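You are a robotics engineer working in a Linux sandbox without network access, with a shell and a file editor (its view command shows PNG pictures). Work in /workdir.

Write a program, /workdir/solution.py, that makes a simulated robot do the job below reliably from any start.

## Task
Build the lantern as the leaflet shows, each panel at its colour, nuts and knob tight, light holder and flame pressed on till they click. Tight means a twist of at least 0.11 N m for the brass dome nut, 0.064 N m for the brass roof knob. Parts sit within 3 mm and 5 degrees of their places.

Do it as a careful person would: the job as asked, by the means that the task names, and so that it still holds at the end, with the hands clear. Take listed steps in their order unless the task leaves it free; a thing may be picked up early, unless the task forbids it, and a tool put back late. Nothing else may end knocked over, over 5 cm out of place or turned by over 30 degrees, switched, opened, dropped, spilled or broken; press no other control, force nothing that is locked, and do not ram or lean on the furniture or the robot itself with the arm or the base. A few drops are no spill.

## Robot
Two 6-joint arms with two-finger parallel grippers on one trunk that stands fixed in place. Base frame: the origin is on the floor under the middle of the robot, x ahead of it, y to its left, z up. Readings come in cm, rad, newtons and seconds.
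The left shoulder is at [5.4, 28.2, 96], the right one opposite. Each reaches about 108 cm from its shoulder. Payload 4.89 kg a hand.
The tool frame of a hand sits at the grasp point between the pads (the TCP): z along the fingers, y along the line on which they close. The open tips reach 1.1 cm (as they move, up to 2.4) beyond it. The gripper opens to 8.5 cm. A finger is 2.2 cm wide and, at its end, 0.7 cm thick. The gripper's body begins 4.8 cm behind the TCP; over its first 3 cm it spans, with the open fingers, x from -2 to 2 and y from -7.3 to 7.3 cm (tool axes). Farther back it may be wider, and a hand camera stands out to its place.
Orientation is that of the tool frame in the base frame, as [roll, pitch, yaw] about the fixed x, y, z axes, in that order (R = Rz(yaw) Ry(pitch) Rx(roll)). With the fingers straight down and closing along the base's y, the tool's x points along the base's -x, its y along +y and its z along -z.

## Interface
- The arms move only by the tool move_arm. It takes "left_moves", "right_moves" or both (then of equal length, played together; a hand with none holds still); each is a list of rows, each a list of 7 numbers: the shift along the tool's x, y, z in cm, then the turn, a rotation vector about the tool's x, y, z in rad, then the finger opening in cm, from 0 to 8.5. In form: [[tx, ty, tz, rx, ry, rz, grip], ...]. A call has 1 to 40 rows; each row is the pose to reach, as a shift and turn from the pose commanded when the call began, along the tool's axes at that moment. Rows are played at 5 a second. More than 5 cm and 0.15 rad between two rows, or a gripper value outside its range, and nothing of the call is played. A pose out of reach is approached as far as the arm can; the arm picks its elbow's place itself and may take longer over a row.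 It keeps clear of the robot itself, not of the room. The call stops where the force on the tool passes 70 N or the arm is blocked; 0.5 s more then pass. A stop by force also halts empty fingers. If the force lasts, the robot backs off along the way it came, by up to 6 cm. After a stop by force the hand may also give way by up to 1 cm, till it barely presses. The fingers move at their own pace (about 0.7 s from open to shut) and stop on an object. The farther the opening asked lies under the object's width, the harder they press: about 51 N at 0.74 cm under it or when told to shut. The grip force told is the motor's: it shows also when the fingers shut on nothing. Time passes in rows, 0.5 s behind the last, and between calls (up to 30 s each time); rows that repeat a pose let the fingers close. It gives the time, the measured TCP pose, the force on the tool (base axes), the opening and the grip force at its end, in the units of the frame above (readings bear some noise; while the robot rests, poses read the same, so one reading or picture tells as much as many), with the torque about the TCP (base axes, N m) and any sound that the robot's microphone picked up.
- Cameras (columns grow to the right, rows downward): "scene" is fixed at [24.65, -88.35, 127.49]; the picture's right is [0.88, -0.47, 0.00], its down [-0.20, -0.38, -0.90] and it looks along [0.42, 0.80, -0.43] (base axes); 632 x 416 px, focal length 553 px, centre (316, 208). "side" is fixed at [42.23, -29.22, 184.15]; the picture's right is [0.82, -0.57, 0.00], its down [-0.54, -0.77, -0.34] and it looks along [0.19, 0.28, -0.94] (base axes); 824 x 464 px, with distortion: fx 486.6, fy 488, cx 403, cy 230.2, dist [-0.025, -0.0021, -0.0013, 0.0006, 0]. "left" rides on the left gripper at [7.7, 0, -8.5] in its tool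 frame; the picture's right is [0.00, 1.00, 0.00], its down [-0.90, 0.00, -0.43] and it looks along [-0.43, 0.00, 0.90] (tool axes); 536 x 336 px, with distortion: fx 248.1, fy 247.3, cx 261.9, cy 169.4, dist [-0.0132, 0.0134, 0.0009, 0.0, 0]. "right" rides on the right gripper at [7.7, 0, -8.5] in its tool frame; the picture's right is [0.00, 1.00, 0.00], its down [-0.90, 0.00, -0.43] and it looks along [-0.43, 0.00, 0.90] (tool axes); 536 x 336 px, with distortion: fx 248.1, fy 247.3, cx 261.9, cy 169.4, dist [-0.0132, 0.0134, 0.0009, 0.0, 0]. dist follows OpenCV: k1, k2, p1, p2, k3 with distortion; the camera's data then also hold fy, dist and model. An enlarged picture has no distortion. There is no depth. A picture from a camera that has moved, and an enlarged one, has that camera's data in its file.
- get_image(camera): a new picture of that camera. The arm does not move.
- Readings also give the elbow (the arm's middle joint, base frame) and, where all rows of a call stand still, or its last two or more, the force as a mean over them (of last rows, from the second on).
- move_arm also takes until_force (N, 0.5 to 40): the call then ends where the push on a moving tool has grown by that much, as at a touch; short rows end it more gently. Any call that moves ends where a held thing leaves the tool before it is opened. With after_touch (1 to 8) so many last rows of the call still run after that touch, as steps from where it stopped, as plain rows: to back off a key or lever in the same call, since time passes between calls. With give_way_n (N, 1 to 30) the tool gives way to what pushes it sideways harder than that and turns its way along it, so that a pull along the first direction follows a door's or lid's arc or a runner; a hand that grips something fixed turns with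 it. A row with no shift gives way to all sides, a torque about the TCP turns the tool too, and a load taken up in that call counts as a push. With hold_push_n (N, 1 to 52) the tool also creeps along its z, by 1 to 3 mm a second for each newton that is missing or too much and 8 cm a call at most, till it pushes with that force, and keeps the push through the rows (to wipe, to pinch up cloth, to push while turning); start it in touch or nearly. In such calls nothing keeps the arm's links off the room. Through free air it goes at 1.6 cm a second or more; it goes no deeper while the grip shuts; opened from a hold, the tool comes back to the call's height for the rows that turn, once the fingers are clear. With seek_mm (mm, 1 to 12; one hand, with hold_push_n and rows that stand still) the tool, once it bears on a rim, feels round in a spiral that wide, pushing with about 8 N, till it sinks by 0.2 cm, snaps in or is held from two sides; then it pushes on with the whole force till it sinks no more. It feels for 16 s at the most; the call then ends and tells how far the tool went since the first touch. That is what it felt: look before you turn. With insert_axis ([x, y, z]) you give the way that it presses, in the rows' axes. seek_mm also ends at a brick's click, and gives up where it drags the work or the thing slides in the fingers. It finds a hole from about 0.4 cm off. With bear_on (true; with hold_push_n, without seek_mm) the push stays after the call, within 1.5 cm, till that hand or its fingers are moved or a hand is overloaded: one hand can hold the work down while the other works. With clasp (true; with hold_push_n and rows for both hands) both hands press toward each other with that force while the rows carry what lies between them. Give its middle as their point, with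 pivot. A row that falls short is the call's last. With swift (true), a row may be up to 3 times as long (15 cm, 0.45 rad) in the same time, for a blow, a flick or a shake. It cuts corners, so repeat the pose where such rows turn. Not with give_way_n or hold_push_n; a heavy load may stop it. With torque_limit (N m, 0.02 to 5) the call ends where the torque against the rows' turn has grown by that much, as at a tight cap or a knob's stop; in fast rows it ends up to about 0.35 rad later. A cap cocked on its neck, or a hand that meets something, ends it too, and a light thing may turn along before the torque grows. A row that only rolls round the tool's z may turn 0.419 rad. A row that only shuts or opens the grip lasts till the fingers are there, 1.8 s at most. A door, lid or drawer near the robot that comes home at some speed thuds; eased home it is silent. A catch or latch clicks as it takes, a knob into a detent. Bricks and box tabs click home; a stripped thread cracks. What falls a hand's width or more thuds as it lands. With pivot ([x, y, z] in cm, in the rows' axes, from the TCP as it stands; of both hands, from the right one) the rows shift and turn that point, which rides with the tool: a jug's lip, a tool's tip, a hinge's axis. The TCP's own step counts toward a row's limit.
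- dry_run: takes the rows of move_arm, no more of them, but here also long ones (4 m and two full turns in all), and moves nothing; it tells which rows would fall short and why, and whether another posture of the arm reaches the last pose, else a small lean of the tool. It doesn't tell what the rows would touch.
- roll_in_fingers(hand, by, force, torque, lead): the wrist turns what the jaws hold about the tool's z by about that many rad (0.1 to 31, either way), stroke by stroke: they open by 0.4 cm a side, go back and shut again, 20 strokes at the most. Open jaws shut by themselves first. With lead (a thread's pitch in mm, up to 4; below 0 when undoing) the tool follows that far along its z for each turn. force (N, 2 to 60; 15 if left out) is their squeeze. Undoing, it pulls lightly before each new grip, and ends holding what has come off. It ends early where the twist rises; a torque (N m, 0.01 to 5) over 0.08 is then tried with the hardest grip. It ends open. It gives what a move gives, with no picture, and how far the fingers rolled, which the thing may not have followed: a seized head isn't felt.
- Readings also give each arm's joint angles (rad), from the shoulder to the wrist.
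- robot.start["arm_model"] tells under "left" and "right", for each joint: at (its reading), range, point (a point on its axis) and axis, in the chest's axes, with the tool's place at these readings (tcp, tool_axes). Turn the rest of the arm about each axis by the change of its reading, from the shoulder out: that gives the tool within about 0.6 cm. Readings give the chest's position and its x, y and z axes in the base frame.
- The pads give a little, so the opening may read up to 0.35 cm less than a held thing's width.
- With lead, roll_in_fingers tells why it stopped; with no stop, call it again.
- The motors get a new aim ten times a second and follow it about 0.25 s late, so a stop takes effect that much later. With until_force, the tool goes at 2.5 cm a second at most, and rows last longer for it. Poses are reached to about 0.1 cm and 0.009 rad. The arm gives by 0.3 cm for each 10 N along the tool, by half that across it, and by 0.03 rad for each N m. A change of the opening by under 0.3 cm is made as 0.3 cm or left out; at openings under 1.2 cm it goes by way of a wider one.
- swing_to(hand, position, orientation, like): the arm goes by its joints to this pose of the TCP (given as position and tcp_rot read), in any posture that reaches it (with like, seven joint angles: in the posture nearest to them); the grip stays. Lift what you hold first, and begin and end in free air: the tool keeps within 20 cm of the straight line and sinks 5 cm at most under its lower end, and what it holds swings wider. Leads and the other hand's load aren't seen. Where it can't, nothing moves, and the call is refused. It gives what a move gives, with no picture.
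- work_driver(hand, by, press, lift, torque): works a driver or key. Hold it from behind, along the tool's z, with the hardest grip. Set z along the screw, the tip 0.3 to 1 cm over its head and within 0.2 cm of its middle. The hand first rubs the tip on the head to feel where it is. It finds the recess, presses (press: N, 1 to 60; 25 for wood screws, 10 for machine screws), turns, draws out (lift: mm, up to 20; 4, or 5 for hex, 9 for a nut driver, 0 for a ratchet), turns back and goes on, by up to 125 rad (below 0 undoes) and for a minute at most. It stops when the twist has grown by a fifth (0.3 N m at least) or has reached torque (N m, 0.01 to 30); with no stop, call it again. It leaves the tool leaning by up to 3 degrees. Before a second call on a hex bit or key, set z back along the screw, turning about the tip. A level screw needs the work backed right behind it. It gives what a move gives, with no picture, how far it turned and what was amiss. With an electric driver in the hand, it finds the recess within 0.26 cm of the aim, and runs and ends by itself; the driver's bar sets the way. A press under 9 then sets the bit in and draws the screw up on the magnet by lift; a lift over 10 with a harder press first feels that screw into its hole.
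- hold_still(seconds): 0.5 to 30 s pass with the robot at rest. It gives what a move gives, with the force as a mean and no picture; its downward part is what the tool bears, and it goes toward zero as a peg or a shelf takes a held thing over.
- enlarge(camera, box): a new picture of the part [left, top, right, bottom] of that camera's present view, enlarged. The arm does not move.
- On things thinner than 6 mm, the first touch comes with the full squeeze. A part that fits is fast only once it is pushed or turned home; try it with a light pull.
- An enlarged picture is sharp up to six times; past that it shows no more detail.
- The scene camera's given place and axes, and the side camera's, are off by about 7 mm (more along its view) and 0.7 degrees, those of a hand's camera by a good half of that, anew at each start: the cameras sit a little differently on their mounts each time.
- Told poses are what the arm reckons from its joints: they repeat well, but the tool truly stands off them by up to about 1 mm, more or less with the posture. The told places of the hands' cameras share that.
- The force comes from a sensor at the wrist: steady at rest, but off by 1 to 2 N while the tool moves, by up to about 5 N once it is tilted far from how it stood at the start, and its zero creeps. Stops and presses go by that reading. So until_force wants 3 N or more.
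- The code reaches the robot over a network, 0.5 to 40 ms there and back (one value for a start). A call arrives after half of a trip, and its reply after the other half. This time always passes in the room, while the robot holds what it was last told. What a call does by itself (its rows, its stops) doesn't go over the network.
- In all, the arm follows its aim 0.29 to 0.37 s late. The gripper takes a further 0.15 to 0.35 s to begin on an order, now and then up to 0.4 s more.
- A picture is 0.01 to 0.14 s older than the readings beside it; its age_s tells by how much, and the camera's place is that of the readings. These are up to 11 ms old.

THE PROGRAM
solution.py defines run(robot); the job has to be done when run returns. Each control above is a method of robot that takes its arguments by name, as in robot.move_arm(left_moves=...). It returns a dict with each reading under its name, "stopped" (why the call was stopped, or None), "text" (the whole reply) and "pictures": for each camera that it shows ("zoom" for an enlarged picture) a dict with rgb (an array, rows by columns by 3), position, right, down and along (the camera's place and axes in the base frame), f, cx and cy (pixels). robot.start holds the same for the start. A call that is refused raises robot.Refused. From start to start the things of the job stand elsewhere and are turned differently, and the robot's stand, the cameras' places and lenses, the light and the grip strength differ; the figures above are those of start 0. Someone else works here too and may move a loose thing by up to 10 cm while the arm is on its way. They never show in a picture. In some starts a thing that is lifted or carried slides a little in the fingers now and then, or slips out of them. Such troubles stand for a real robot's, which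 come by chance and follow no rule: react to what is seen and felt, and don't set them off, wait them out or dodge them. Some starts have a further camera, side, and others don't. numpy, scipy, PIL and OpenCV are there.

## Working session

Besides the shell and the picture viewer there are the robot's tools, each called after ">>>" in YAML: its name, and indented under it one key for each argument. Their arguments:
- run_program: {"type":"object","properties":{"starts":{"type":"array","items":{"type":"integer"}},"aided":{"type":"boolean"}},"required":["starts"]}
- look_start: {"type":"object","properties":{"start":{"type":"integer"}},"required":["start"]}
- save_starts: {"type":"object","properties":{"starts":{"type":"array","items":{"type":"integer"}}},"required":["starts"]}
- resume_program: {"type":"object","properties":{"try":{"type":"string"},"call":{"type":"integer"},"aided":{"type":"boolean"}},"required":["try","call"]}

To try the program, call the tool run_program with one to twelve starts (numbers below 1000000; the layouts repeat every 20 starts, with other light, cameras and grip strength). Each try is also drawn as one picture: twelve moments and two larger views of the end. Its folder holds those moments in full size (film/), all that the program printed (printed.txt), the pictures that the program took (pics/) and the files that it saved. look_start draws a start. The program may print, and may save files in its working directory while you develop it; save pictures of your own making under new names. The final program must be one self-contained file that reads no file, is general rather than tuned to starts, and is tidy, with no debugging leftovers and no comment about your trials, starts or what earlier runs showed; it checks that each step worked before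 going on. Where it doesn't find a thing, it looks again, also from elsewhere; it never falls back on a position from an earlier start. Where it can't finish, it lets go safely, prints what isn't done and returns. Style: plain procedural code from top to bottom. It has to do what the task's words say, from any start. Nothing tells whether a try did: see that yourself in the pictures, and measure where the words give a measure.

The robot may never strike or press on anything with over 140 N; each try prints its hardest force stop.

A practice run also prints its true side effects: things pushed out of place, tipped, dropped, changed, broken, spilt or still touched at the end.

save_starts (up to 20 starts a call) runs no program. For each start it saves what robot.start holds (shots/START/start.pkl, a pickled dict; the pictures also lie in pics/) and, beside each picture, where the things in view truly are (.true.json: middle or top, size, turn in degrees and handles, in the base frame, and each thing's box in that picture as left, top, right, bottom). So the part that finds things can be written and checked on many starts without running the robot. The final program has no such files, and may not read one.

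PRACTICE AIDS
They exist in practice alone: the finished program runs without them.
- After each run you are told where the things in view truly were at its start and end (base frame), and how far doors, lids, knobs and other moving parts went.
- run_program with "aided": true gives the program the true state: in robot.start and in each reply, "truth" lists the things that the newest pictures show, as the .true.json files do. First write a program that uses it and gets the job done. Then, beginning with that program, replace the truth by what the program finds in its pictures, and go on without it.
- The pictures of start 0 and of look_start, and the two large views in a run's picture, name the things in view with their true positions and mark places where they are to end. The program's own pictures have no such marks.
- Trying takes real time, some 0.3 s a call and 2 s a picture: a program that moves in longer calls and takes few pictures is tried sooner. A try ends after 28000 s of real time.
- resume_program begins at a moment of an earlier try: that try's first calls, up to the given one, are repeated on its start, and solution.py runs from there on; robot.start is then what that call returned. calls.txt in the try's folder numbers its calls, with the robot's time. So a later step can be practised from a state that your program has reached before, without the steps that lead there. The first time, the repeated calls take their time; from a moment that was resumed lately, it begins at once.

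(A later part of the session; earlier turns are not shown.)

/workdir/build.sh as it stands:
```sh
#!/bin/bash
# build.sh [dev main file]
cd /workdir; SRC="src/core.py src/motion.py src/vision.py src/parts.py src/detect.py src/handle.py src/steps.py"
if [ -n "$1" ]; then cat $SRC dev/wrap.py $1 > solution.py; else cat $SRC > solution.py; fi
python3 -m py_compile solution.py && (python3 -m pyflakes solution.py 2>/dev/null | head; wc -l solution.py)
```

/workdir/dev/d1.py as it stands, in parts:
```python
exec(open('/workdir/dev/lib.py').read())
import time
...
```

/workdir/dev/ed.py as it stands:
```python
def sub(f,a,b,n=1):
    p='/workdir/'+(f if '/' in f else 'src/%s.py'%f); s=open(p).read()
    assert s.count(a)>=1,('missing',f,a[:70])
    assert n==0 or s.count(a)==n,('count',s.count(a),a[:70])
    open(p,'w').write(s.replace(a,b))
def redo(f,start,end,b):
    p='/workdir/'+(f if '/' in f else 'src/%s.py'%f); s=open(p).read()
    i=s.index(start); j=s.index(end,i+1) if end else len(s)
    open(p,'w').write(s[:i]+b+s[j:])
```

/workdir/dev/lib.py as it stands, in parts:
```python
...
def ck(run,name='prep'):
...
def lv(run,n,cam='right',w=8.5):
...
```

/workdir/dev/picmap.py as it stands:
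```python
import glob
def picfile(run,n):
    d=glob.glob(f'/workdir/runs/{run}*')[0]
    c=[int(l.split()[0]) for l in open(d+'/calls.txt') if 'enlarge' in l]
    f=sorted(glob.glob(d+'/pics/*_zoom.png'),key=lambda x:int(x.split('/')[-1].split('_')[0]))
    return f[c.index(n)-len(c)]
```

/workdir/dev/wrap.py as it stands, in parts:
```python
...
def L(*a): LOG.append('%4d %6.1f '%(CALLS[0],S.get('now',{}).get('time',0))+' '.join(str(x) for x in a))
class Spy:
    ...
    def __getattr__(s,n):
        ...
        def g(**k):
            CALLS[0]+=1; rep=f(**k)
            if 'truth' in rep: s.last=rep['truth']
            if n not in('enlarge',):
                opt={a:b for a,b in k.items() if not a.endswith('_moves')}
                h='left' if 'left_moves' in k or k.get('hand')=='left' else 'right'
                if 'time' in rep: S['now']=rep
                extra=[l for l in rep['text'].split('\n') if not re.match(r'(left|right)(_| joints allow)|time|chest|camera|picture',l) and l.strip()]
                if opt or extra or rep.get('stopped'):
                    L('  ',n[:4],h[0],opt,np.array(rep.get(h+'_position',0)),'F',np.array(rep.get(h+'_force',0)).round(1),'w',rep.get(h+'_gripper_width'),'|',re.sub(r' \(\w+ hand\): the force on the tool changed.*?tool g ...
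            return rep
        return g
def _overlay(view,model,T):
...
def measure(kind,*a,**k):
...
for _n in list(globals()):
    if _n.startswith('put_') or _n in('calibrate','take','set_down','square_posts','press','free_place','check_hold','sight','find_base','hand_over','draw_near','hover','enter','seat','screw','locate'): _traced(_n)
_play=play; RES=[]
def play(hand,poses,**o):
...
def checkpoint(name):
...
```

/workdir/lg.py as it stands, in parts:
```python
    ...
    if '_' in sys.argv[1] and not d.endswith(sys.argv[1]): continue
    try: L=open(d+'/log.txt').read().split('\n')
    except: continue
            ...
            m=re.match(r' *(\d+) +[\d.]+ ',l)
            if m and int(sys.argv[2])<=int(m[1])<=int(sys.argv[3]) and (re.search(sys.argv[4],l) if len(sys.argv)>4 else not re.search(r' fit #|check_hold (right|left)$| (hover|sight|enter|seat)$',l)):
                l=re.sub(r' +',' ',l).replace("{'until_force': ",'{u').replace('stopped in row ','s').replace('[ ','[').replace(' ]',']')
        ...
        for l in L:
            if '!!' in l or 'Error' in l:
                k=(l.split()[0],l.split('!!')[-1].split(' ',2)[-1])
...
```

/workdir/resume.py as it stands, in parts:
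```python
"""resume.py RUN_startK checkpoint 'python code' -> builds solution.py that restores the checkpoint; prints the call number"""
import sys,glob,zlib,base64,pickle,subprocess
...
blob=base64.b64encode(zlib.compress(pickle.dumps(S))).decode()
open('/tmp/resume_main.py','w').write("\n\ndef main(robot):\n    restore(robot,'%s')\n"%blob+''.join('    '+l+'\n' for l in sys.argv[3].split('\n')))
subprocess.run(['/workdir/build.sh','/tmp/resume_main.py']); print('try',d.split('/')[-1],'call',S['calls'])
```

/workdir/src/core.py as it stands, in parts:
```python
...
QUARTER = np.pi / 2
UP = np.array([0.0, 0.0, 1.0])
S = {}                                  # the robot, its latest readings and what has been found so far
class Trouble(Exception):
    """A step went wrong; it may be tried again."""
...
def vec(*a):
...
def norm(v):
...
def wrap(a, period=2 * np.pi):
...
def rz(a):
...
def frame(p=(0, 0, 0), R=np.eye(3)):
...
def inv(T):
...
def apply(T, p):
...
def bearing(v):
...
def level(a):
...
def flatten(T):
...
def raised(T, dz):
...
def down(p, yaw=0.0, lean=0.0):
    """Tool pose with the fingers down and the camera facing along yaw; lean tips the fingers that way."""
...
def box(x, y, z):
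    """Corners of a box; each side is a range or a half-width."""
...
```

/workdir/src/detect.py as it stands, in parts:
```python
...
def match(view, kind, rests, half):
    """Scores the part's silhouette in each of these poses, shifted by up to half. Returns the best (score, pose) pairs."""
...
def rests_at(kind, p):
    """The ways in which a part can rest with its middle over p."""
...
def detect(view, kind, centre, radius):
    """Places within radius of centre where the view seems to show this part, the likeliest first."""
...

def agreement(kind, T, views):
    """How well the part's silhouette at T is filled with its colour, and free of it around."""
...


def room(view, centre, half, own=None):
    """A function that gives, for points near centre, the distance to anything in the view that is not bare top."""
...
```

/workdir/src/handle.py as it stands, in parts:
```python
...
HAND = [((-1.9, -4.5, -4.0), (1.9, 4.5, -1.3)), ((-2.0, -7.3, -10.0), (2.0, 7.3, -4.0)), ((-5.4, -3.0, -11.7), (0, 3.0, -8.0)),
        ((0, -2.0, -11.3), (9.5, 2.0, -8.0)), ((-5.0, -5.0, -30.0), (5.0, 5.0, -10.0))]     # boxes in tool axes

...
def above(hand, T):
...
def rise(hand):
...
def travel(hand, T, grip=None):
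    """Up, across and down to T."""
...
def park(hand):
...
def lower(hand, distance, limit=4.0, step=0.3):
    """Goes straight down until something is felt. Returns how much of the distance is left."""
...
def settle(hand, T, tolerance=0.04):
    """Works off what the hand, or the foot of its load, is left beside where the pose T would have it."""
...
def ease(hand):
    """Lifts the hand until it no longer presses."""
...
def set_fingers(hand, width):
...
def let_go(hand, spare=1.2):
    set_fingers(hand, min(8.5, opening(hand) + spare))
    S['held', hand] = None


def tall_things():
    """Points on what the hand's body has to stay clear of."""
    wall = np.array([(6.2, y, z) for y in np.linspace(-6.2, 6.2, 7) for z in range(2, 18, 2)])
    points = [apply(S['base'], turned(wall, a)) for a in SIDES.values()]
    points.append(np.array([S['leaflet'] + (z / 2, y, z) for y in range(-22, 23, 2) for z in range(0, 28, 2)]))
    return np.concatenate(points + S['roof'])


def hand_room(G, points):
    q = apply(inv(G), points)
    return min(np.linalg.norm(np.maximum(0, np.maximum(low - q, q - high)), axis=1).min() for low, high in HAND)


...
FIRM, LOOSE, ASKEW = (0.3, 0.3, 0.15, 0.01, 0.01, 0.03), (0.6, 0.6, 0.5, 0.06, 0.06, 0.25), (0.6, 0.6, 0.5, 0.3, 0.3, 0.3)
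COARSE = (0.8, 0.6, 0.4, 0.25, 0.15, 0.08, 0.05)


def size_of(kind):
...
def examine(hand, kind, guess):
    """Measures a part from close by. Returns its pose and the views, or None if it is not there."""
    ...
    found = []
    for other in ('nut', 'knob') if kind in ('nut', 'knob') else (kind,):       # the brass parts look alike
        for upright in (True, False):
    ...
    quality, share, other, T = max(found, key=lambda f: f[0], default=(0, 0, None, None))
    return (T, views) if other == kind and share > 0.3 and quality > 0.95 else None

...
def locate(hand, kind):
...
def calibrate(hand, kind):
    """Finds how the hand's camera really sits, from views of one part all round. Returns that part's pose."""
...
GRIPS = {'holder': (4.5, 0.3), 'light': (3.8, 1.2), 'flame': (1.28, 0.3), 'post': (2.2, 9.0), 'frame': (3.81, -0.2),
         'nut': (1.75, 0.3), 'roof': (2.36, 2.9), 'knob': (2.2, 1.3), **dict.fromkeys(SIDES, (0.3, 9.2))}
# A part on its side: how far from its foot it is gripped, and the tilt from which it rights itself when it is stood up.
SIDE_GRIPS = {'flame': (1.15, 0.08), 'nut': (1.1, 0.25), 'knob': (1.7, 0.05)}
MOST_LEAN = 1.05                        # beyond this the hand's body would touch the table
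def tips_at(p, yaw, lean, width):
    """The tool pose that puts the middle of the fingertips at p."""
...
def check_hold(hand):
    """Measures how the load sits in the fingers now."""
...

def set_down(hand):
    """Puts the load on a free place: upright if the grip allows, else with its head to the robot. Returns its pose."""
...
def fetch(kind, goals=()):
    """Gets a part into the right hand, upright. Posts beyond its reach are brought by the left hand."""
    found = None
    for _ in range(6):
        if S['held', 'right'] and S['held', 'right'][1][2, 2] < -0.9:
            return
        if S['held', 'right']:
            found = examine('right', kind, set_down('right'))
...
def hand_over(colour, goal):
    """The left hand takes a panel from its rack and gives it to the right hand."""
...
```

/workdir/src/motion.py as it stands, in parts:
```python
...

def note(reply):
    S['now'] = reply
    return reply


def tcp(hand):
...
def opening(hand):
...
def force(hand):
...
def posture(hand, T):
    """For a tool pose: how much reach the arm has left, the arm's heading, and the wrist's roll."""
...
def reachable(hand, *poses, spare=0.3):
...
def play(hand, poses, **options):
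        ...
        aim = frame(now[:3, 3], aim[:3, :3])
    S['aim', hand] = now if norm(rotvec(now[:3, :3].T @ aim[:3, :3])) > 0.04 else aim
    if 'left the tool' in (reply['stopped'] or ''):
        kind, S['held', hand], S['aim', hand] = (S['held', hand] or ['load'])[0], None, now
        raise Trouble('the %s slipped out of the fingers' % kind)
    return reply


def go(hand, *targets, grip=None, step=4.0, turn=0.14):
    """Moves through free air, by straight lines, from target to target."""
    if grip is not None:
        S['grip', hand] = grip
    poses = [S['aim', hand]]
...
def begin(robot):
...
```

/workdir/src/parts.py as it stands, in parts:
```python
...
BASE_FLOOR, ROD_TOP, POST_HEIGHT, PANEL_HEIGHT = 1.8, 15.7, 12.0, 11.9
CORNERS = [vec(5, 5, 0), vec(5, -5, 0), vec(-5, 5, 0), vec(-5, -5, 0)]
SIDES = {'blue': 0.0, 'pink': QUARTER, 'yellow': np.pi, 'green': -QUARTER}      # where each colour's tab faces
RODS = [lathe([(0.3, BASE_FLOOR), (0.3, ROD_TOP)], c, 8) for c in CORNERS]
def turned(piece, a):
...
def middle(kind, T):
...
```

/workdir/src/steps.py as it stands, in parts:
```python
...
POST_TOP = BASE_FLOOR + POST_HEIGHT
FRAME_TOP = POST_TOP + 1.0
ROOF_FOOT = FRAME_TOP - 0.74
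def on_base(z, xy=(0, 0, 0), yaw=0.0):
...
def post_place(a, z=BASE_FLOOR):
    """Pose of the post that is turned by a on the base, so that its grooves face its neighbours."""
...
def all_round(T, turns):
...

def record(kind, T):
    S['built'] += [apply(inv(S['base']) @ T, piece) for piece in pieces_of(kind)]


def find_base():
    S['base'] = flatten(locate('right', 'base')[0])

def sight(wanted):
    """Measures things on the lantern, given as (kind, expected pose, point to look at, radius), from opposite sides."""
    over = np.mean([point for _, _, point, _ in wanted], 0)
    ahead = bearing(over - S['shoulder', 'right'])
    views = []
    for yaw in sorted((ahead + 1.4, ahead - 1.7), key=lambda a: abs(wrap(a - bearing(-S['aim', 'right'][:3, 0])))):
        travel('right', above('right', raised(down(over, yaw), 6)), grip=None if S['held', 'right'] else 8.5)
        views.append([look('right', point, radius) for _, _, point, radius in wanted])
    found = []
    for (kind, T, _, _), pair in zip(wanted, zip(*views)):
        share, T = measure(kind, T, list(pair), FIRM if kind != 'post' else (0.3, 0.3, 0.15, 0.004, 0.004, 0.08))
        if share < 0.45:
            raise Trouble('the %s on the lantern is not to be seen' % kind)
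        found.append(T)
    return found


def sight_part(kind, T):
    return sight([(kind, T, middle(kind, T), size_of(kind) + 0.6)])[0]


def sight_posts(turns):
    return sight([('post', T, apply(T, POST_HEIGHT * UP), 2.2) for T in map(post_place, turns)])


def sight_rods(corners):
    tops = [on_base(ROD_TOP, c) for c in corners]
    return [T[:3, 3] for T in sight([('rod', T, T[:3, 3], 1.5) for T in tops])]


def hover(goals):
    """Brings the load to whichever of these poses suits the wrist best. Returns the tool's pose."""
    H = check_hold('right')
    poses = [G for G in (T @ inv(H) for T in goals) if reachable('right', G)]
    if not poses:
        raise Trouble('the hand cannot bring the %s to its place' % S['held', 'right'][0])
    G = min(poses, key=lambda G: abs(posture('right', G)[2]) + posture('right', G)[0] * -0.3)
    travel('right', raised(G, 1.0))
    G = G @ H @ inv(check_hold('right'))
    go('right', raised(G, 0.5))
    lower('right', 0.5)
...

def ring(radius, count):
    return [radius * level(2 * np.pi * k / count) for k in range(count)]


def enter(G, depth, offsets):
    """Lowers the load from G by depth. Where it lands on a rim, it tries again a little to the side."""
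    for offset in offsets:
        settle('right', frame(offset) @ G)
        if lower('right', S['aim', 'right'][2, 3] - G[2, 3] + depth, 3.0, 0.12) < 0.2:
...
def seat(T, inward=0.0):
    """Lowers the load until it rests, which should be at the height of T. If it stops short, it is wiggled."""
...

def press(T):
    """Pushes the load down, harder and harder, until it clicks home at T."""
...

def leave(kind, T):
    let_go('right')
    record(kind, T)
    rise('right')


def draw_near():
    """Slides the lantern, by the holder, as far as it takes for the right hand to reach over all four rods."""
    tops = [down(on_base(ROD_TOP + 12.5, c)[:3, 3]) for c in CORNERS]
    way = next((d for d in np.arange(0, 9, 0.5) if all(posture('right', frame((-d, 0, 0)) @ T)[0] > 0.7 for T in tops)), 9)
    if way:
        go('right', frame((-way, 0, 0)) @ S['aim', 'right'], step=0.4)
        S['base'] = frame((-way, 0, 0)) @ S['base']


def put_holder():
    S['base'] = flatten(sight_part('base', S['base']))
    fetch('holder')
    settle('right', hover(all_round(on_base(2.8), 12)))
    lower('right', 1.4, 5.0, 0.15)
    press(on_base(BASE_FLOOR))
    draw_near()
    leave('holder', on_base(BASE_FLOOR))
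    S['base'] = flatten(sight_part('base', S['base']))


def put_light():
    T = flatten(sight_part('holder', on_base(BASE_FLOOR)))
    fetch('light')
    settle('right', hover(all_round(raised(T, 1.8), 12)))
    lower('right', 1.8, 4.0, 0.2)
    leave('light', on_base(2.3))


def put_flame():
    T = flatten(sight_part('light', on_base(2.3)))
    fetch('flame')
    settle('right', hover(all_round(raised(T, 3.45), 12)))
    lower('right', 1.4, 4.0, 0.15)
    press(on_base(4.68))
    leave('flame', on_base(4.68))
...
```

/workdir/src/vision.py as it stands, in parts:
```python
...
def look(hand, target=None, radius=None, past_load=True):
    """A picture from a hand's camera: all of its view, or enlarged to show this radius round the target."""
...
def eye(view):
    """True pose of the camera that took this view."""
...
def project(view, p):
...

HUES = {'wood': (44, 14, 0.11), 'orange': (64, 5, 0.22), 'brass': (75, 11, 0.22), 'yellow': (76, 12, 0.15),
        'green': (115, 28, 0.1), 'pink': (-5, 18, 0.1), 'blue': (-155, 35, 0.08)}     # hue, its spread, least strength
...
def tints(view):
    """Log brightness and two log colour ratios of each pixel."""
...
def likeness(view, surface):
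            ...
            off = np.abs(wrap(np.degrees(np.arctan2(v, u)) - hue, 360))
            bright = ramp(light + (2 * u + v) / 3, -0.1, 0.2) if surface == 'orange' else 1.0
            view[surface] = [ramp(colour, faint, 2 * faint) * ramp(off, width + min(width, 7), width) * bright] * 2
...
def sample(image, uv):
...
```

View /tmp/a.png

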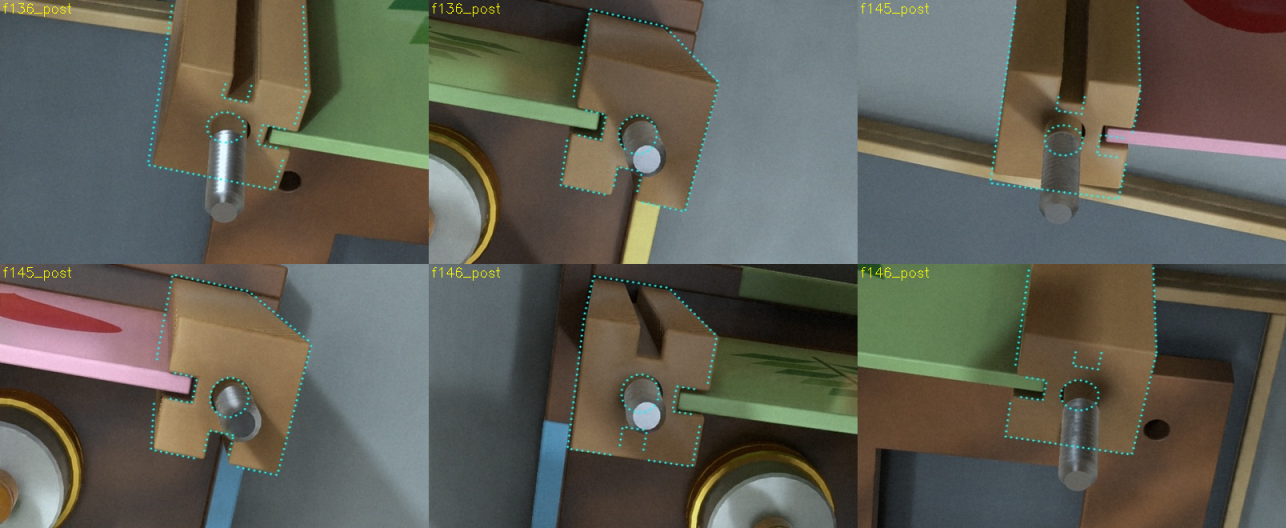

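```bash
cd /workdir && python3 lg.py 013_start2 152 345 'meas #[0-9]+ post|!!|put_|detect' | cut -c1-170
```

```text
 157 263.9 put_post
 164 276.0 detect post 0.57(65,16) 0.52(74,15) 0.51(73,8) 0.44(64,7) 0.40(64,14)
 168 287.3 meas #53 post n2 sh 0.92 [64.45 15.21 74.69] yaw -5.1 tilt 0.2 TRUE [64.5, 15.2] z74.6 y-96.0 t0 ag 0.72
 171 290.4 meas #54 post n1 sh 0.98 [64.45 15.2 74.68] yaw -5.4 tilt 0.2 TRUE [64.5, 15.2] z74.6 y-96.0 t0
 171 290.4 meas #55 post n4 sh 0.95 [64.45 15.2 74.69] yaw -5.5 tilt 0.3 TRUE [64.5, 15.2] z74.6 y-96.0 t0
 174 296.4 !! take the post slipped out of the fingers
 174 296.4 !! put_post the post slipped out of the fingers
 177 300.6 put_post
 184 313.0 detect post 0.59(65,16) 0.48(74,15) 0.48(73,8) 0.45(64,7) 0.40(72,14)
 188 324.1 meas #57 post n2 sh 0.92 [64.5 15.15 74.71] yaw -4.4 tilt 0.3 TRUE [64.5, 15.1] z74.6 y-95.0 t0 ag 0.70
 191 327.2 meas #58 post n1 sh 0.98 [64.47 15.14 74.7] yaw -4.5 tilt 0.2 TRUE [64.5, 15.1] z74.6 y-95.0 t0
 191 327.2 meas #59 post n4 sh 0.95 [64.49 15.14 74.69] yaw -4.5 tilt 0.3 TRUE [64.5, 15.1] z74.6 y-95.0 t0
 194 333.3 !! take the post slipped out of the fingers
 194 333.3 !! put_post the post slipped out of the fingers
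 197 337.5 put_post
 204 349.9 detect post 0.56(65,16) 0.50(73,8) 0.49(74,15) 0.44(64,7) 0.40(73,14)
 208 362.1 meas #61 post n2 sh 0.89 [64.42 15.13 74.71] yaw -4.6 tilt 0.3 TRUE [64.4, 15.1] z74.6 y-94.0 t0 ag 0.72
 211 364.6 meas #62 post n1 sh 0.98 [64.4 15.16 74.7] yaw -4.4 tilt 0.2 TRUE [64.4, 15.1] z74.6 y-94.0 t0
 211 364.6 meas #63 post n4 sh 0.93 [64.42 15.15 74.69] yaw -4.5 tilt 0.3 TRUE [64.4, 15.1] z74.6 y-94.0 t0
 226 393.9 put_post
 233 404.9 detect post 0.52(74,15) 0.50(73,8) 0.46(64,7) 0.39(72,14) 0.33(53,-17)
 237 417.0 meas #73 post n2 sh 0.83 [73.41 14.33 74.69] yaw 85.1 tilt 0.2 TRUE [73.4, 14.3] z74.6 y84.0 t0 ag 0.65
 240 420.1 meas #74 post n1 sh 0.88 [73.41 14.33 74.69] yaw 85.1 tilt 0.2 TRUE [73.4, 14.3] z74.6 y84.0 t0
 240 420.1 meas #75 post n4 sh 0.85 [73.42 14.32 74.69] yaw 84.8 tilt 0.3 TRUE [73.4, 14.3] z74.6 y84.0 t0
 263 459.5 put_post 0
 270 470.1 detect post 0.48(73,8) 0.47(64,7) 0.34(72,-27) 0.33(68,-10) 0.33(72,7)
 274 482.6 meas #91 post n2 sh 0.95 [72.72 7.34 74.64] yaw -5.2 tilt 0.2 TRUE [72.8, 7.3] z74.6 y-96.0 t0 ag 0.73
 277 485.8 meas #92 post n1 sh 0.91 [72.73 7.37 74.65] yaw -5.5 tilt 0.1 TRUE [72.8, 7.3] z74.6 y-96.0 t0
 277 485.8 meas #93 post n4 sh 0.87 [72.73 7.36 74.67] yaw -5.6 tilt 0.2 TRUE [72.8, 7.3] z74.6 y-96.0 t0
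 304 527.1 put_post
 311 539.9 detect post 0.47(64,7) 0.35(72,-27) 0.34(53,-17) 0.32(53,30) 0.30(53,16)
 315 550.3 meas #109 post n2 sh 0.96 [63.78 8.22 74.66] yaw 85.1 tilt 0.2 TRUE [63.8, 8.2] z74.6 y-6.0 t0 ag 0.70
 318 553.4 meas #110 post n1 sh 0.99 [63.78 8.23 74.64] yaw 84.9 tilt 0.2 TRUE [63.8, 8.2] z74.6 y-6.0 t0
 318 553.4 meas #111 post n4 sh 0.95 [63.79 8.22 74.64] yaw 84.6 tilt 0.3 TRUE [63.8, 8.2] z74.6 y-6.0 t0
```

```bash
cd /workdir && python3 show.py 013_start2 73 91 109
```

```text
(no output)
```

View /tmp/a.png

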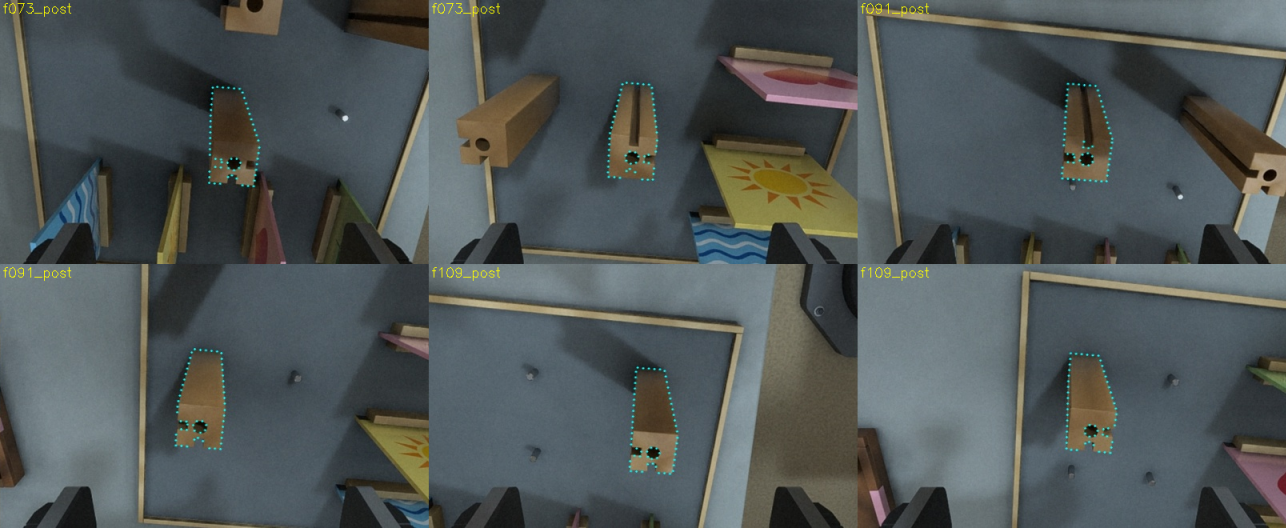

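```bash
cd /workdir && cat > dev/t1.py <<'E'
import os
exec(open('dev/lib.py').read())
src=open('src/vision.py').read()
def variant(lo,hi,faint):
    s=src.replace('-0.1, 0.2) if','%f, %f) if'%(lo,hi)).replace("'orange': (64, 5, 0.22)","'orange': (65, 5, %f)"%faint)
    exec(s,globals())
sets=[('013_start6',(111,117,119,121,125),(113,115),(75,-42)),('013_start19',(127,129,135,141),(131,133),(82.2,-56)),('013_start11',(133,153),(135,137),(57.3,-44.3)),('013_start0',(105,),(107,109),(74.4,-44)),('013_start2',(106,),(108,110),(60.5,-49))]
for par in ((-.1,.2,.22),(-.45,-.1,.22),(-.45,-.1,.3),(-.7,-.3,.3),(-.35,0,.3)):
    variant(*par); print(par)
    for run,sv,cl,xy in sets:
        ck(run,'light'); out=[]
        for c in sv:
            v=lv(run,c); r=detect(v,'flame',v['tool'][:3,3]+(8,0,0),30)
            good=[s for s,T in r if norm(middle('flame',T)[:2]-xy)<2]; bad=[s for s,T in r if norm(middle('flame',T)[:2]-xy)>=2]
            out.append('%.2f/%s'%(max(good+[0]),','.join('%.2f'%b for b in bad[:2])))
        v=lv(run,cl[1]); m=match(v,'flame',[T for T in rests_at('flame',vec(*xy,74.6)) if T[2,2]<.5],1.8)
        print('  ',run,' '.join(out),'close',max([s for s,_ in m]+[0]).__round__(2))
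E
python3 dev/t1.py
```

```text
(-0.1, 0.2, 0.22)
   013_start6 0.54/ 0.56/ 0.63/ 0.51/ 0.45/ close 0
   013_start19 0.39/ 0.58/ 0.31/ 0.42/ close 0
   013_start11 0.60/ 0.61/ close 0.64
   013_start0 0.70/ close 0.61
   013_start2 0.75/ close 0.72
(-0.45, -0.1, 0.22)
   013_start6 0.78/0.49,0.45 0.80/0.35 0.78/0.46 0.83/0.42,0.36 0.78/0.42 close 0.76
   013_start19 0.67/0.40,0.38 0.81/0.47 0.69/0.59,0.55 0.68/0.38,0.35 close 0.68
   013_start11 0.76/0.41,0.39 0.74/0.45,0.43 close 0.8
   013_start0 0.76/0.52,0.49 close 0.8
   013_start2 0.82/0.49,0.46 close 0.74
(-0.45, -0.1, 0.3)
   013_start6 0.77/0.55 0.79/ 0.77/ 0.81/0.44 0.77/0.46 close 0.76
   013_start19 0.66/ 0.81/ 0.69/0.57 0.67/0.34 close 0.68
   013_start11 0.76/0.35,0.32 0.74/0.38 close 0.8
   013_start0 0.76/0.51,0.48 close 0.8
   013_start2 0.82/0.47,0.38 close 0.75
(-0.7, -0.3, 0.3)
   013_start6 0.79/0.65,0.51 0.80/0.58,0.51 0.79/0.52,0.31 0.84/0.68,0.44 0.80/0.66,0.44 close 0.76
   013_start19 0.68/0.67,0.55 0.81/0.77,0.68 0.71/0.80,0.61 0.68/0.70,0.67 close 0.71
   013_start11 0.76/0.59,0.56 0.74/0.59,0.50 close 0.81
   013_start0 0.76/0.76,0.66 close 0.81
   013_start2 0.82/0.77,0.71 close 0.76
(-0.35, 0, 0.3)
   013_start6 0.75/ 0.76/ 0.76/ 0.78/ 0.73/ close 0.74
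   013_start19 0.63/ 0.80/ 0.64/ 0.65/ close 0.64
   013_start11 0.73/ 0.73/ close 0.8
   013_start0 0.76/0.34 close 0.77
   013_start2 0.81/0.33,0.32 close 0.75
```

```bash
cd /workdir
python3 - <<'E'
exec(open('/workdir/dev/ed.py').read())
sub('vision',"-0.1, 0.2) if","-0.4, -0.05) if")
sub('vision',"'orange': (64, 5, 0.22)","'orange': (65, 5, 0.3)")
sub('detect','''def agreement(kind''','''def by_notches(T, views):
    """A post's pose, turned by quarters so that its grooves are where its top shows notches."""
    patch, notch = box(0.1, 0.08, (POST_HEIGHT, POST_HEIGHT)), np.zeros(4)
    for view in views:
        spots = np.array([turned(patch + (1.05 if k % 2 else 0.85, 0, 0), k * QUARTER / 2) for k in range(8)])
        shade = sample(tints(view), project(view, apply(T, spots))).mean(1)
        notch += np.minimum(0.5, np.linalg.norm(shade[::2] - np.median(shade[1::2], 0), axis=1))
    return T @ frame(R=rz(QUARTER * np.argmax(notch + np.roll(notch, 1))))


def agreement(kind''')
E
cat > dev/t2.py <<'E'
import os,re
exec(open('dev/lib.py').read())
src=open('src/detect.py').read(); i=src.index('def by_notches'); j=src.index('def agreement')
exec(src[i:j].replace('    return T @','    print(notch.round(2),end=" ")\n    return T @'))
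for d in sorted(glob.glob('runs/01[13]_start*')):
    run=d.split('/')[1]
    try: ck(run,'prep')
    except: continue
    hand='right'
    for l in open(d+'/log.txt'):
        if 'locate left' in l: hand='left'
        if 'set_down' in l or 'put_' in l: hand='right'
        m=re.match(r' *(\d+) .*meas #\d+ post n2 sh ([\d.]+) \[(.*?)\] yaw (\S+) tilt (\S+) TRUE.* y(\S+) t0( ag)?',l)
        if m and m[7]:
            c=int(m[1]); T=frame([float(x) for x in m[3].split()],rz(np.radians(float(m[4]))))
            V=[lv(run,k,hand) for k in (c-2,c)]
            P=by_notches(T,V); print(run,c,'was',m[4],'now %.0f'%np.degrees(bearing(P[:3,0])),'true',wrap(float(m[6])+90,360))
E
python3 dev/t2.py
```

```text
[1.   0.18 0.12 1.  ] 013_start0 167 was 5.4 now 5 true 6.0
[0.23 0.14 1.   0.78] 013_start0 197 was -174.5 now 95 true 96.0
[1.   0.25 0.11 1.  ] 013_start0 231 was 3.5 now 4 true 6.0
[1.   0.21 0.17 1.  ] 013_start2 168 was -5.1 now -5 true -6.0
[1.   0.13 0.07 1.  ] 013_start2 188 was -4.4 now -4 true -5.0
[1.   0.23 0.18 1.  ] 013_start2 208 was -4.6 now -5 true -4.0
[0.96 1.   0.33 0.23] 013_start2 237 was 85.1 now 175 true 174.0
[1.   0.18 0.19 1.  ] 013_start2 274 was -5.2 now -5 true -6.0
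[0.76 0.18 0.11 1.  ] 013_start2 315 was 85.1 now 85 true 84.0
```

```bash
cd /workdir && python3 - <<'E'
exec(open('/workdir/dev/ed.py').read())
# motion: note clicks and where a load was lost
sub('motion','''def note(reply):
    S['now'] = reply
''','''def note(reply):
    S['now'] = reply
    S['clicked'] = S.get('clicked') or 'snap' in reply['text']
''')
sub('motion','''        kind, S['held', hand], S['aim', hand] = (S['held', hand] or ['load'])[0], None, now
        raise Trouble('the %s slipped out of the fingers' % kind)
    return reply
''','''        S['aim', hand] = now
        raise Trouble('the %s slipped out of the fingers' % part_with(hand))
    return reply


def part_with(hand):
    """Notes that the load has left the hand, and where. Returns its name."""
    kind, H = S['held', hand] or ('load', np.eye(4))
    S['held', hand], S['last'] = None, tcp(hand) @ H
    return kind
''')
sub('handle','''        S['held', hand] = None
        raise Trouble('the %s slipped out of the fingers' % kind)''','''        raise Trouble('the %s slipped out of the fingers' % part_with(hand))''')
sub('handle','''    set_fingers(hand, min(8.5, opening(hand) + spare))
    S['held', hand] = None
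''','''    part_with(hand)
    set_fingers(hand, min(8.5, opening(hand) + spare))
''')
sub('handle','''((0, -2.0, -11.3), (9.5, 2.0, -8.0)), ((-5.0, -5.0, -30.0), (5.0, 5.0, -10.0))]     # boxes in tool axes''',
'''((0, -2.0, -11.3), (9.5, 2.0, -8.0)), ((-3.8, -3.8, -16.0), (3.8, 3.8, -10.0)),
        ((-5.0, -5.0, -30.0), (5.0, 5.0, -16.0))]                                           # boxes in tool axes''')
redo('handle','def tall_things','def hand_room','''def tall_things():
    """Points on what the hand's body has to stay clear of."""
    points = [np.array([S['leaflet'] + (z / 2, y, z) for y in range(-22, 23, 2) for z in range(0, 28, 2)])]
    for piece in RODS + S['built']:
        grid = np.meshgrid(*[np.linspace(low, high, int((high - low) / 2) + 2) for low, high in zip(piece.min(0), piece.max(0))])
        points.append(apply(S['base'], np.stack(grid, -1).reshape(-1, 3)))
    return np.concatenate(points + S['roof'])


''')
sub('handle',"""    for other in ('nut', 'knob') if kind in ('nut', 'knob') else (kind,):       # the brass parts look alike""",
"""    for other in LOOK_ALIKES if kind in LOOK_ALIKES else (kind,):""")
sub('handle',"""    return (T, views) if other == kind and share > 0.3 and quality > 0.95 else None""",
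"""    if other != kind or share < 0.3 or quality < 0.95:
        return None
    return by_notches(T, views) if kind == 'post' else T, views""")
sub('handle',"COARSE = (0.8, 0.6, 0.4, 0.25, 0.15, 0.08, 0.05)\n","COARSE = (0.8, 0.6, 0.4, 0.25, 0.15, 0.08, 0.05)\nLOOK_ALIKES = ('flame', 'nut', 'knob')\n")
sub('handle',"'flame': (1.15, 0.08)","'flame': (0.8, 0.2)")

redo('steps','def find_base','def ring','''def sight(wanted):
    """Measures things on the lantern, given as (kind, expected pose, point to look at, radius), from opposite sides.

    Returns their poses, with None for what is not there.
    """
    over = np.mean([point for _, _, point, _ in wanted], 0)
    ahead = bearing(over - S['shoulder', 'right'])
    views = []
    for yaw in sorted((ahead + 1.4, ahead - 1.7), key=lambda a: abs(wrap(a - bearing(-S['aim', 'right'][:3, 0])))):
        travel('right', above('right', raised(down(over, yaw), 6)), grip=None if S['held', 'right'] else 8.5)
        views.append([look('right', point, radius) for _, _, point, radius in wanted])
    found = []
    for (kind, T, _, _), pair in zip(wanted, zip(*views)):
        share, T = measure(kind, T, list(pair), FIRM if kind != 'post' else (0.3, 0.3, 0.15, 0.004, 0.004, 0.08))
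        found.append(None if share < 0.33 else by_notches(T, pair) if kind == 'post' else T)
    return found


def sight_part(kind, T):
    if kind == 'post':
        return sight([(kind, T, apply(T, POST_HEIGHT * UP), 2.2)])[0]
    return sight([(kind, T, middle(kind, T), size_of(kind) + 0.6)])[0]


def needed(T, kind):
    if T is None:
        raise Trouble('the %s on the lantern is not to be seen' % kind)
    return T


def sight_posts(turns):
    return [needed(T, 'post') for T in sight([('post', T, apply(T, POST_HEIGHT * UP), 2.2) for T in map(post_place, turns)])]


def sight_rods(corners):
    tops = [on_base(ROD_TOP, c) for c in corners]
    return [needed(T, 'rod')[:3, 3] for T in sight([('rod', T, T[:3, 3], 1.5) for T in tops])]


def landmark():
    """The part that shows best where the lantern stands, and its height."""
    return ('frame', POST_TOP) if 'frame' in S['done'] else ('base', 0.0)


def find_lantern():
    """Measures anew where the lantern stands. Returns how far it has moved."""
    (kind, z), before = landmark(), S['base']
    T = sight_part(kind, on_base(z))
    if T is None:
        T = locate('right', 'base')[0] @ frame(z * UP)
    S['base'] = frame(vec(*T[:2, 3], before[2, 3]), rz(bearing(T[:3, 0])))
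    return max(norm(apply(S['base'], c) - apply(before, c)) for c in CORNERS)


def seems_unmoved():
    kind, z = landmark()
    share, T = measure(kind, on_base(z), [look('right', on_base(z)[:3, 3], 10)], FIRM)
    return share > 0.3 and norm((T - on_base(z))[:2, 3]) < 0.3


def is_there(kind, T, leeway=0.33):
    """Looks whether the part that last left the fingers sits at T."""
    P = None if S['last'] is None or S['held', 'right'] else sight_part(kind, T)
    if P is None:
        return False
    miss = middle(kind, P) - middle(kind, T)
    square = kind not in ('post', 'frame', 'roof') or abs(wrap(bearing(P[:3, 0]) - bearing(T[:3, 0]))) < 0.3
    return square and norm(miss[:2]) < 0.45 and abs(miss[2]) < leeway and P[2, 2] > 0.997


def handiest(poses):
    """Of these tool poses, the one that leaves the hand and the wrist the most room."""
    tall = tall_things()
    poses = [G for G in poses if reachable('right', G)]
    if not poses:
        raise Trouble('the hand cannot get to the place on the lantern')
    return min(poses, key=lambda G: abs(posture('right', G)[2]) - 0.3 * posture('right', G)[0] - 3 * min(hand_room(G, tall), 2.5))


def hover(goals):
    """Brings the load to whichever of these poses suits the hand best. Returns the tool's pose."""
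    H = check_hold('right')
    G = handiest([T @ inv(H) for T in goals])
    travel('right', raised(G, 1.0))
    if S['held', 'right'][0] != 'frame' and not seems_unmoved():
        if find_lantern() > 0.3:
            raise Trouble('the lantern has been moved')
        travel('right', raised(G, 1.0))
    G = G @ H @ inv(check_hold('right'))
    go('right', raised(G, 0.5))
    lower('right', 0.5)
    return G


''')
redo('steps','def ring','def enter','''def ring(radius, count):
    return [radius * level(2 * np.pi * k / count) for k in range(count)]


AROUND = [np.zeros(3)] + ring(0.16, 6) + ring(0.3, 10)


''')
sub('steps','def enter(G, depth, offsets):','def enter(G, depth, offsets=AROUND):')
redo('steps','def press(T)',None,'''def leave(kind, T):
    let_go('right')
    if not is_there(kind, T):
        raise Trouble('the %s does not sit at its place' % kind)


def press(T, width, pushes):
    """Presses on the point T with the fingertips, harder and harder, till it clicks. Returns how far above T they end."""
    G = handiest([T @ tips_at((0, 0, 0), a, 0, width) @ frame((0, 0 if width else 0.35, 0)) for a in SIDES.values()])
    travel('right', raised(G, 2.0), grip=width)
    settle('right', raised(G, 2.0))
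    high = lower('right', S['aim', 'right'][2, 3] - G[2, 3] + 0.6, 5.0, 0.15) - 0.6
    for push in pushes:
        if high > -0.4 and not S['clicked']:
            yielding = frame(0.015 * force('right') * (1, 1, 0)) @ S['aim', 'right']
            play('right', [yielding] * 10, hold_push_n=push)
    high = tcp('right')[2, 3] - G[2, 3]
    ease('right')
    go('right', raised(S['aim', 'right'], 2.0))
    return high


def click_home(kind, T, top, width):
    if not -0.4 < press(raised(T, top), width, (12, 22, 32, 42, 52)) < (0.4 if S['clicked'] else 0.1):
        raise Trouble('the %s does not click home' % kind)
    record(kind, T)


def put_holder():
    if not is_there('holder', on_base(BASE_FLOOR + 0.1)):
        find_lantern()
        fetch('holder')
        S['clicked'] = False
        enter(hover(all_round(on_base(2.8), 24)), 0.75)
        lower('right', 0.8, 4.0, 0.15)
        let_go('right')
    click_home('holder', on_base(BASE_FLOOR), 1.38, 3.5)


def draw_near():
    """Slides the lantern, by the holder, as far as it takes for the right hand to reach over all four rods."""
    tops = [down(on_base(ROD_TOP + 12.5, c)[:3, 3]) for c in CORNERS]
    way = next((d for d in np.arange(0, 9, 0.5) if all(posture('right', frame((-d, 0, 0)) @ T)[0] > 0.7 for T in tops)), 9)
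    if way > 0.5:
        width, height = GRIPS['holder']
        G = handiest([on_base(BASE_FLOOR) @ tips_at(height * UP, a, 0, width) for a in SIDES.values()])
        travel('right', raised(G, 2.0), grip=width + 1.2)
        if lower('right', 2.0) > 0.3:
            raise Trouble('something is in the way of the fingers at the holder')
        set_fingers('right', 0.0)
        go('right', frame((-way, 0, 0)) @ S['aim', 'right'], step=0.4)
        S['base'] = frame((-way, 0, 0)) @ S['base']
        set_fingers('right', width + 1.2)
        find_lantern()


def put_light():
    if not is_there('light', on_base(2.3)):
        T = flatten(needed(sight_part('holder', on_base(BASE_FLOOR)), 'holder'))
        fetch('light')
        enter(hover(all_round(raised(T, 1.8), 24)), 0.95)
        lower('right', 0.9, 4.0, 0.15)
        leave('light', on_base(2.3))
    record('light', on_base(2.3))


def put_flame():
    T = flatten(needed(sight_part('light', on_base(2.3)), 'light'))
    if not is_there('flame', on_base(4.78)):
        fetch('flame')
        S['clicked'] = False
        enter(hover(all_round(raised(T, 3.45), 24)), 0.85)
        lower('right', 0.7, 4.0, 0.15)
        let_go('right')
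    click_home('flame', frame(vec(*T[:2, 3], on_base(4.68)[2, 3]), S['base'][:3, :3]), 2.6, 0.0)


def put_post(a):
    if not is_there('post', post_place(a)):
        T = post_place(a)
        T[:3, 3] = sight_rods([rz(a) @ (-5, 5, 0)])[0] + 0.4 * UP
        fetch('post', [T])
        enter(hover([T]), 1.2)
        seat(post_place(a), 0.05)
        leave('post', post_place(a))
    record('post', post_place(a))


def put_panel(colour):
    a = SIDES[colour]
    place = on_base(BASE_FLOOR, 5 * level(a), a)
    if S['last'] is None or S['held', 'right'] or norm((S['last'] - place)[:2, 3]) > 0.5:
        posts = sight_posts((a - QUARTER, a + np.pi))
        ends = apply(posts[0], (0.85, 0, POST_HEIGHT)), apply(posts[1], (0, -0.85, POST_HEIGHT))
        T = frame((ends[0] + ends[1]) / 2 + 0.4 * UP, rz(bearing(ends[0] - ends[1]) - QUARTER))
        hand_over(colour, T)
        offsets = [(0, 0, 0), (0.07, 0, 0), (-0.07, 0, 0), (0, 0.12, 0), (0, -0.12, 0), (0.14, 0, 0), (-0.14, 0, 0)]
        enter(hover([T]), 1.2, offsets @ T[:3, :3].T)
        seat(place)
        let_go('right')
    S['clicked'] = False
    if abs(press(raised(place, PANEL_HEIGHT), 0.0, (10,))) > 0.33:
        S['last'] = None
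        raise Trouble('the %s panel does not sit at its place' % colour)
    record(colour, place)


def square_posts():
    """Turns back any post that the panels have twisted, holding it by the strip of its top that is outside them."""
    for _ in range(3):
        find_lantern()
        posts = zip(SIDES.values(), sight_posts(SIDES.values()))
        twisted = [(a, T) for a, T in posts if abs(wrap(bearing(T[:3, 0]) - bearing(post_place(a)[:3, 0]))) > 0.045]
        if not twisted:
            return
        for a, T in twisted:
            square = frame(T[:3, 3], post_place(a)[:3, :3])
            G = handiest([square @ tips_at((*xy, POST_HEIGHT - 1.0), yaw + b, 0, 2.2)
                          for xy, yaw in (((0, 1.55), QUARTER), ((-1.55, 0), 0)) for b in (0, np.pi)])
            travel('right', raised(G, 3.5), grip=3.0)
            settle('right', raised(G, 3.5))
            if lower('right', 3.5) < 0.3:
                set_fingers('right', 2.0)
                set_fingers('right', 3.0)


def put_frame():
    if not is_there('frame', on_base(POST_TOP)):
        tops = np.array(sight_rods(CORNERS))
        arms = (tops - tops.mean(0)) @ (1, 1j, 0) / (np.array(CORNERS) @ (1, 1j, 0))
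        goals = all_round(frame(tops.mean(0) + 0.4 * UP, rz(np.angle(arms.mean()))), 4)
        fetch('frame', goals)
        enter(hover(goals), 1.2)
        seat(on_base(POST_TOP))
        leave('frame', on_base(POST_TOP))
    record('frame', on_base(POST_TOP))


def screw_on(kind, T, top, torque):
    """Sets a nut or knob on the thread that ends at top, and turns it down to T until it is tight."""
    if is_there(kind, raised(T, 0.25), 0.5):
        width, height = GRIPS[kind]
        G = handiest(all_round(frame(vec(*top[:2], T[2, 3])) @ tips_at((height + 0.25) * UP, 0, 0, width), 12))
        travel('right', raised(G, 2.5), grip=width + 1.2)
        lower('right', 2.5)
    else:
        fetch(kind)
        settle('right', hover(all_round(frame(top + 0.4 * UP), 12)))
        lower('right', 1.6, 3.0, 0.1)
        part_with('right')
    for _ in range(4):
        reply = note(S['robot'].roll_in_fingers(hand='right', by=31, force=15, torque=torque, lead=0.8))
        S['aim', 'right'], S['grip', 'right'] = tcp('right'), opening('right')
        if reply['stopped']:
            break
    if 'torque asked for' not in (reply['stopped'] or '') or not is_there(kind, T):
        raise Trouble('the %s does not go tight' % kind)
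    record(kind, T)


def put_nut(corner):
    screw_on('nut', on_base(FRAME_TOP, corner), sight_rods([corner])[0], 0.16)


def put_roof():
    if not is_there('roof', on_base(ROOF_FOOT)):
        goals = all_round(raised(flatten(needed(sight_part('frame', on_base(POST_TOP)), 'frame')), 1.4), 4)
        fetch('roof', goals)
        enter(hover(goals), 0.95)
        seat(on_base(ROOF_FOOT))
        leave('roof', on_base(ROOF_FOOT))
    record('roof', on_base(ROOF_FOOT))


def put_knob():
    T = flatten(needed(sight_part('roof', on_base(ROOF_FOOT)), 'roof'))
    screw_on('knob', on_base(ROOF_FOOT + 3.96), T[:3, 3] + 4.85 * UP, 0.1)


# ---------------------------------------------------------------- the job

def back_off():
    """Takes the hands out of the way; each opens unless it carries something."""
    for hand in ('right', 'left'):
        if not S['held', hand] and S['grip', hand] < opening(hand) + 0.1:
            set_fingers(hand, min(8.5, opening(hand) + 1.2))
        rise(hand)
    park('left')


def persist(step, *arguments):
    """Does a step. When it goes wrong, the hands back off, the lantern is measured anew and the step begins again."""
    S['last'], trouble = None, None
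    for _ in range(6):
        try:
            if trouble:
                back_off()
                if 'leaflet' in S:
                    find_lantern()
            return step(*arguments)
        except (Trouble, S['robot'].Refused) as error:
            trouble = str(error)
    raise Trouble(trouble)


def get_bearings():
    park('left')
    S['base'] = calibrate('right', 'base')
    S['leaflet'] = S['base'][:3, 3] + (14.5, 0, 0)
    park('right')
    calibrate('left', 'post')
    park('left')


def stand_clear():
    """Puts down whatever a hand still holds, and takes both hands away from the lantern."""
    for hand in ('left', 'right'):
        if S['held', hand]:
            set_down(hand)
        park(hand)


JOB = [('finding the base', get_bearings), ('light holder', put_holder), ('drawing the base near', draw_near),
       ('tea light', put_light), ('flame', put_flame),
       *[('post', put_post, a) for a in (-QUARTER, np.pi, 0.0, QUARTER)],
       *[(colour + ' panel', put_panel, colour) for colour in ('green', 'pink', 'yellow', 'blue')],
       ('squaring the posts', square_posts), ('top frame', put_frame),
       *[('nut', put_nut, CORNERS[k]) for k in (0, 3, 1, 2)], ('roof', put_roof), ('knob', put_knob)]


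def run(robot):
    begin(robot)
    S.update(built=[], done=[], roof=[], pins=[])
    for number, (_, step, *arguments) in enumerate(JOB):
        try:
            persist(step, *arguments)
        except Trouble as trouble:
            print('Stopped: %s. Not done: %s.' % (trouble, ', '.join(name for name, *_ in JOB[number:])))
            break
    else:
        print('The lantern is built.')
    try:
        persist(stand_clear)
    except Trouble as trouble:
        print('The hands could not be taken away: %s.' % trouble)
''')
sub('steps','''def record(kind, T):
''','''def record(kind, T):
    S['done'].append(kind)
''')
E
cat > dev/m3.py <<'E'

NAMES='prep holder near light flame post0 post1 post2 post3 green pink yellow blue square frame nut0 nut1 nut2 nut3 roof knob'.split()
def job(first,last='knob'):
    for name,(_,step,*a) in list(zip(NAMES,JOB))[NAMES.index(first):NAMES.index(last)+1]:
        try: persist(globals()[step.__name__] if step.__name__!='g' else step,*a)
        except Trouble as e:
            print('GAVE UP',name,e); L('GAVE UP',name,e)
            if name not in('flame','light','nut0','nut1','nut2','nut3','green','pink','yellow','blue','square'): break
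            try: persist(stand_clear)
            except Trouble: break
        checkpoint(name)
    persist(stand_clear)
def main(robot):
    begin(robot); S.update(built=[], done=[], roof=[], pins=[])
    job('prep')
E
python3 - <<'E'
exec(open('/workdir/dev/ed.py').read())
sub('dev/wrap.py',"_n in('calibrate','take','set_down','square_posts','press','free_place','check_hold','sight','find_base','hand_over','draw_near','hover','enter','seat','screw','locate')","_n in('calibrate','take','set_down','square_posts','press','free_place','check_hold','find_lantern','hand_over','draw_near','hover','enter','seat','screw_on','locate','is_there','seems_unmoved','back_off','get_bearings')")
sub('dev/wrap.py',"        return r\n    globals()[n]=g","        elif isinstance(r,(bool,np.bool_,float)): L('  ->',n,np.round(r,2))\n        return r\n    globals()[n]=g")
sub('resume.py',"open('/tmp/resume_main.py','w').write(\"\\n\\ndef main","open('/tmp/resume_main.py','w').write(open('/workdir/dev/m3.py').read()+\"\\n\\ndef main")
sub('lg.py',"if '!!' in l or 'Error' in l:","if '!!' in l or 'Error' in l or 'GAVE' in l:")
sub('lg.py',"| (hover|sight|enter|seat)$","| (hover|sight|enter|seat|seems_unmoved|press|find_lantern)$| is_there \\w+$|is_there False")
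E
grep -n "pickle.dump" dev/wrap.py; ./build.sh dev/m3.py
```

```text
76:    pickle.dump({k:v for k,v in S.items() if k not in('robot','now')}|{'calls':CALLS[0]},open('ck_%s.pkl'%name,'wb'))
1580 solution.pyTraceback (most recent call last):
  File "<stdin>", line 4, in <module>
  File "<string>", line 2, in sub
FileNotFoundError: [Errno 2] No such file or directory: '/workdir/src/resume.py.py'
```

```bash
cd /workdir && python3 - <<'E'
exec(open('/workdir/dev/ed.py').read())
sub('./resume.py',"open('/tmp/resume_main.py','w').write(\"\\n\\ndef main","open('/tmp/resume_main.py','w').write(open('/workdir/dev/m3.py').read()+\"\\n\\ndef main")
sub('./lg.py',"if '!!' in l or 'Error' in l:","if '!!' in l or 'Error' in l or 'GAVE' in l:")
sub('./lg.py',"| (hover|sight|enter|seat)$","| (hover|sight|enter|seat|seems_unmoved|press|find_lantern)$| is_there \\w+$")
sub('handle','''    found = None
    for _ in range(6):
''','''    found = None
    if S['last'] is not None and not S['held', 'right'] and not S['held', 'left'] and reachable('right', down(S['last'][:3, 3] + 12 * UP)):
        found = examine('right', kind, S['last'])
    for _ in range(6):
''')
sub('steps','''    else:
        fetch(kind)
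''','''    else:
        S['last'] = None
        fetch(kind)
''')
sub('dev/m3.py',"persist(globals()[step.__name__] if step.__name__!='g' else step,*a)","persist(globals()[step.__name__],*a)")
E
./build.sh dev/m3.py
```

```text
1583 solution.py
```

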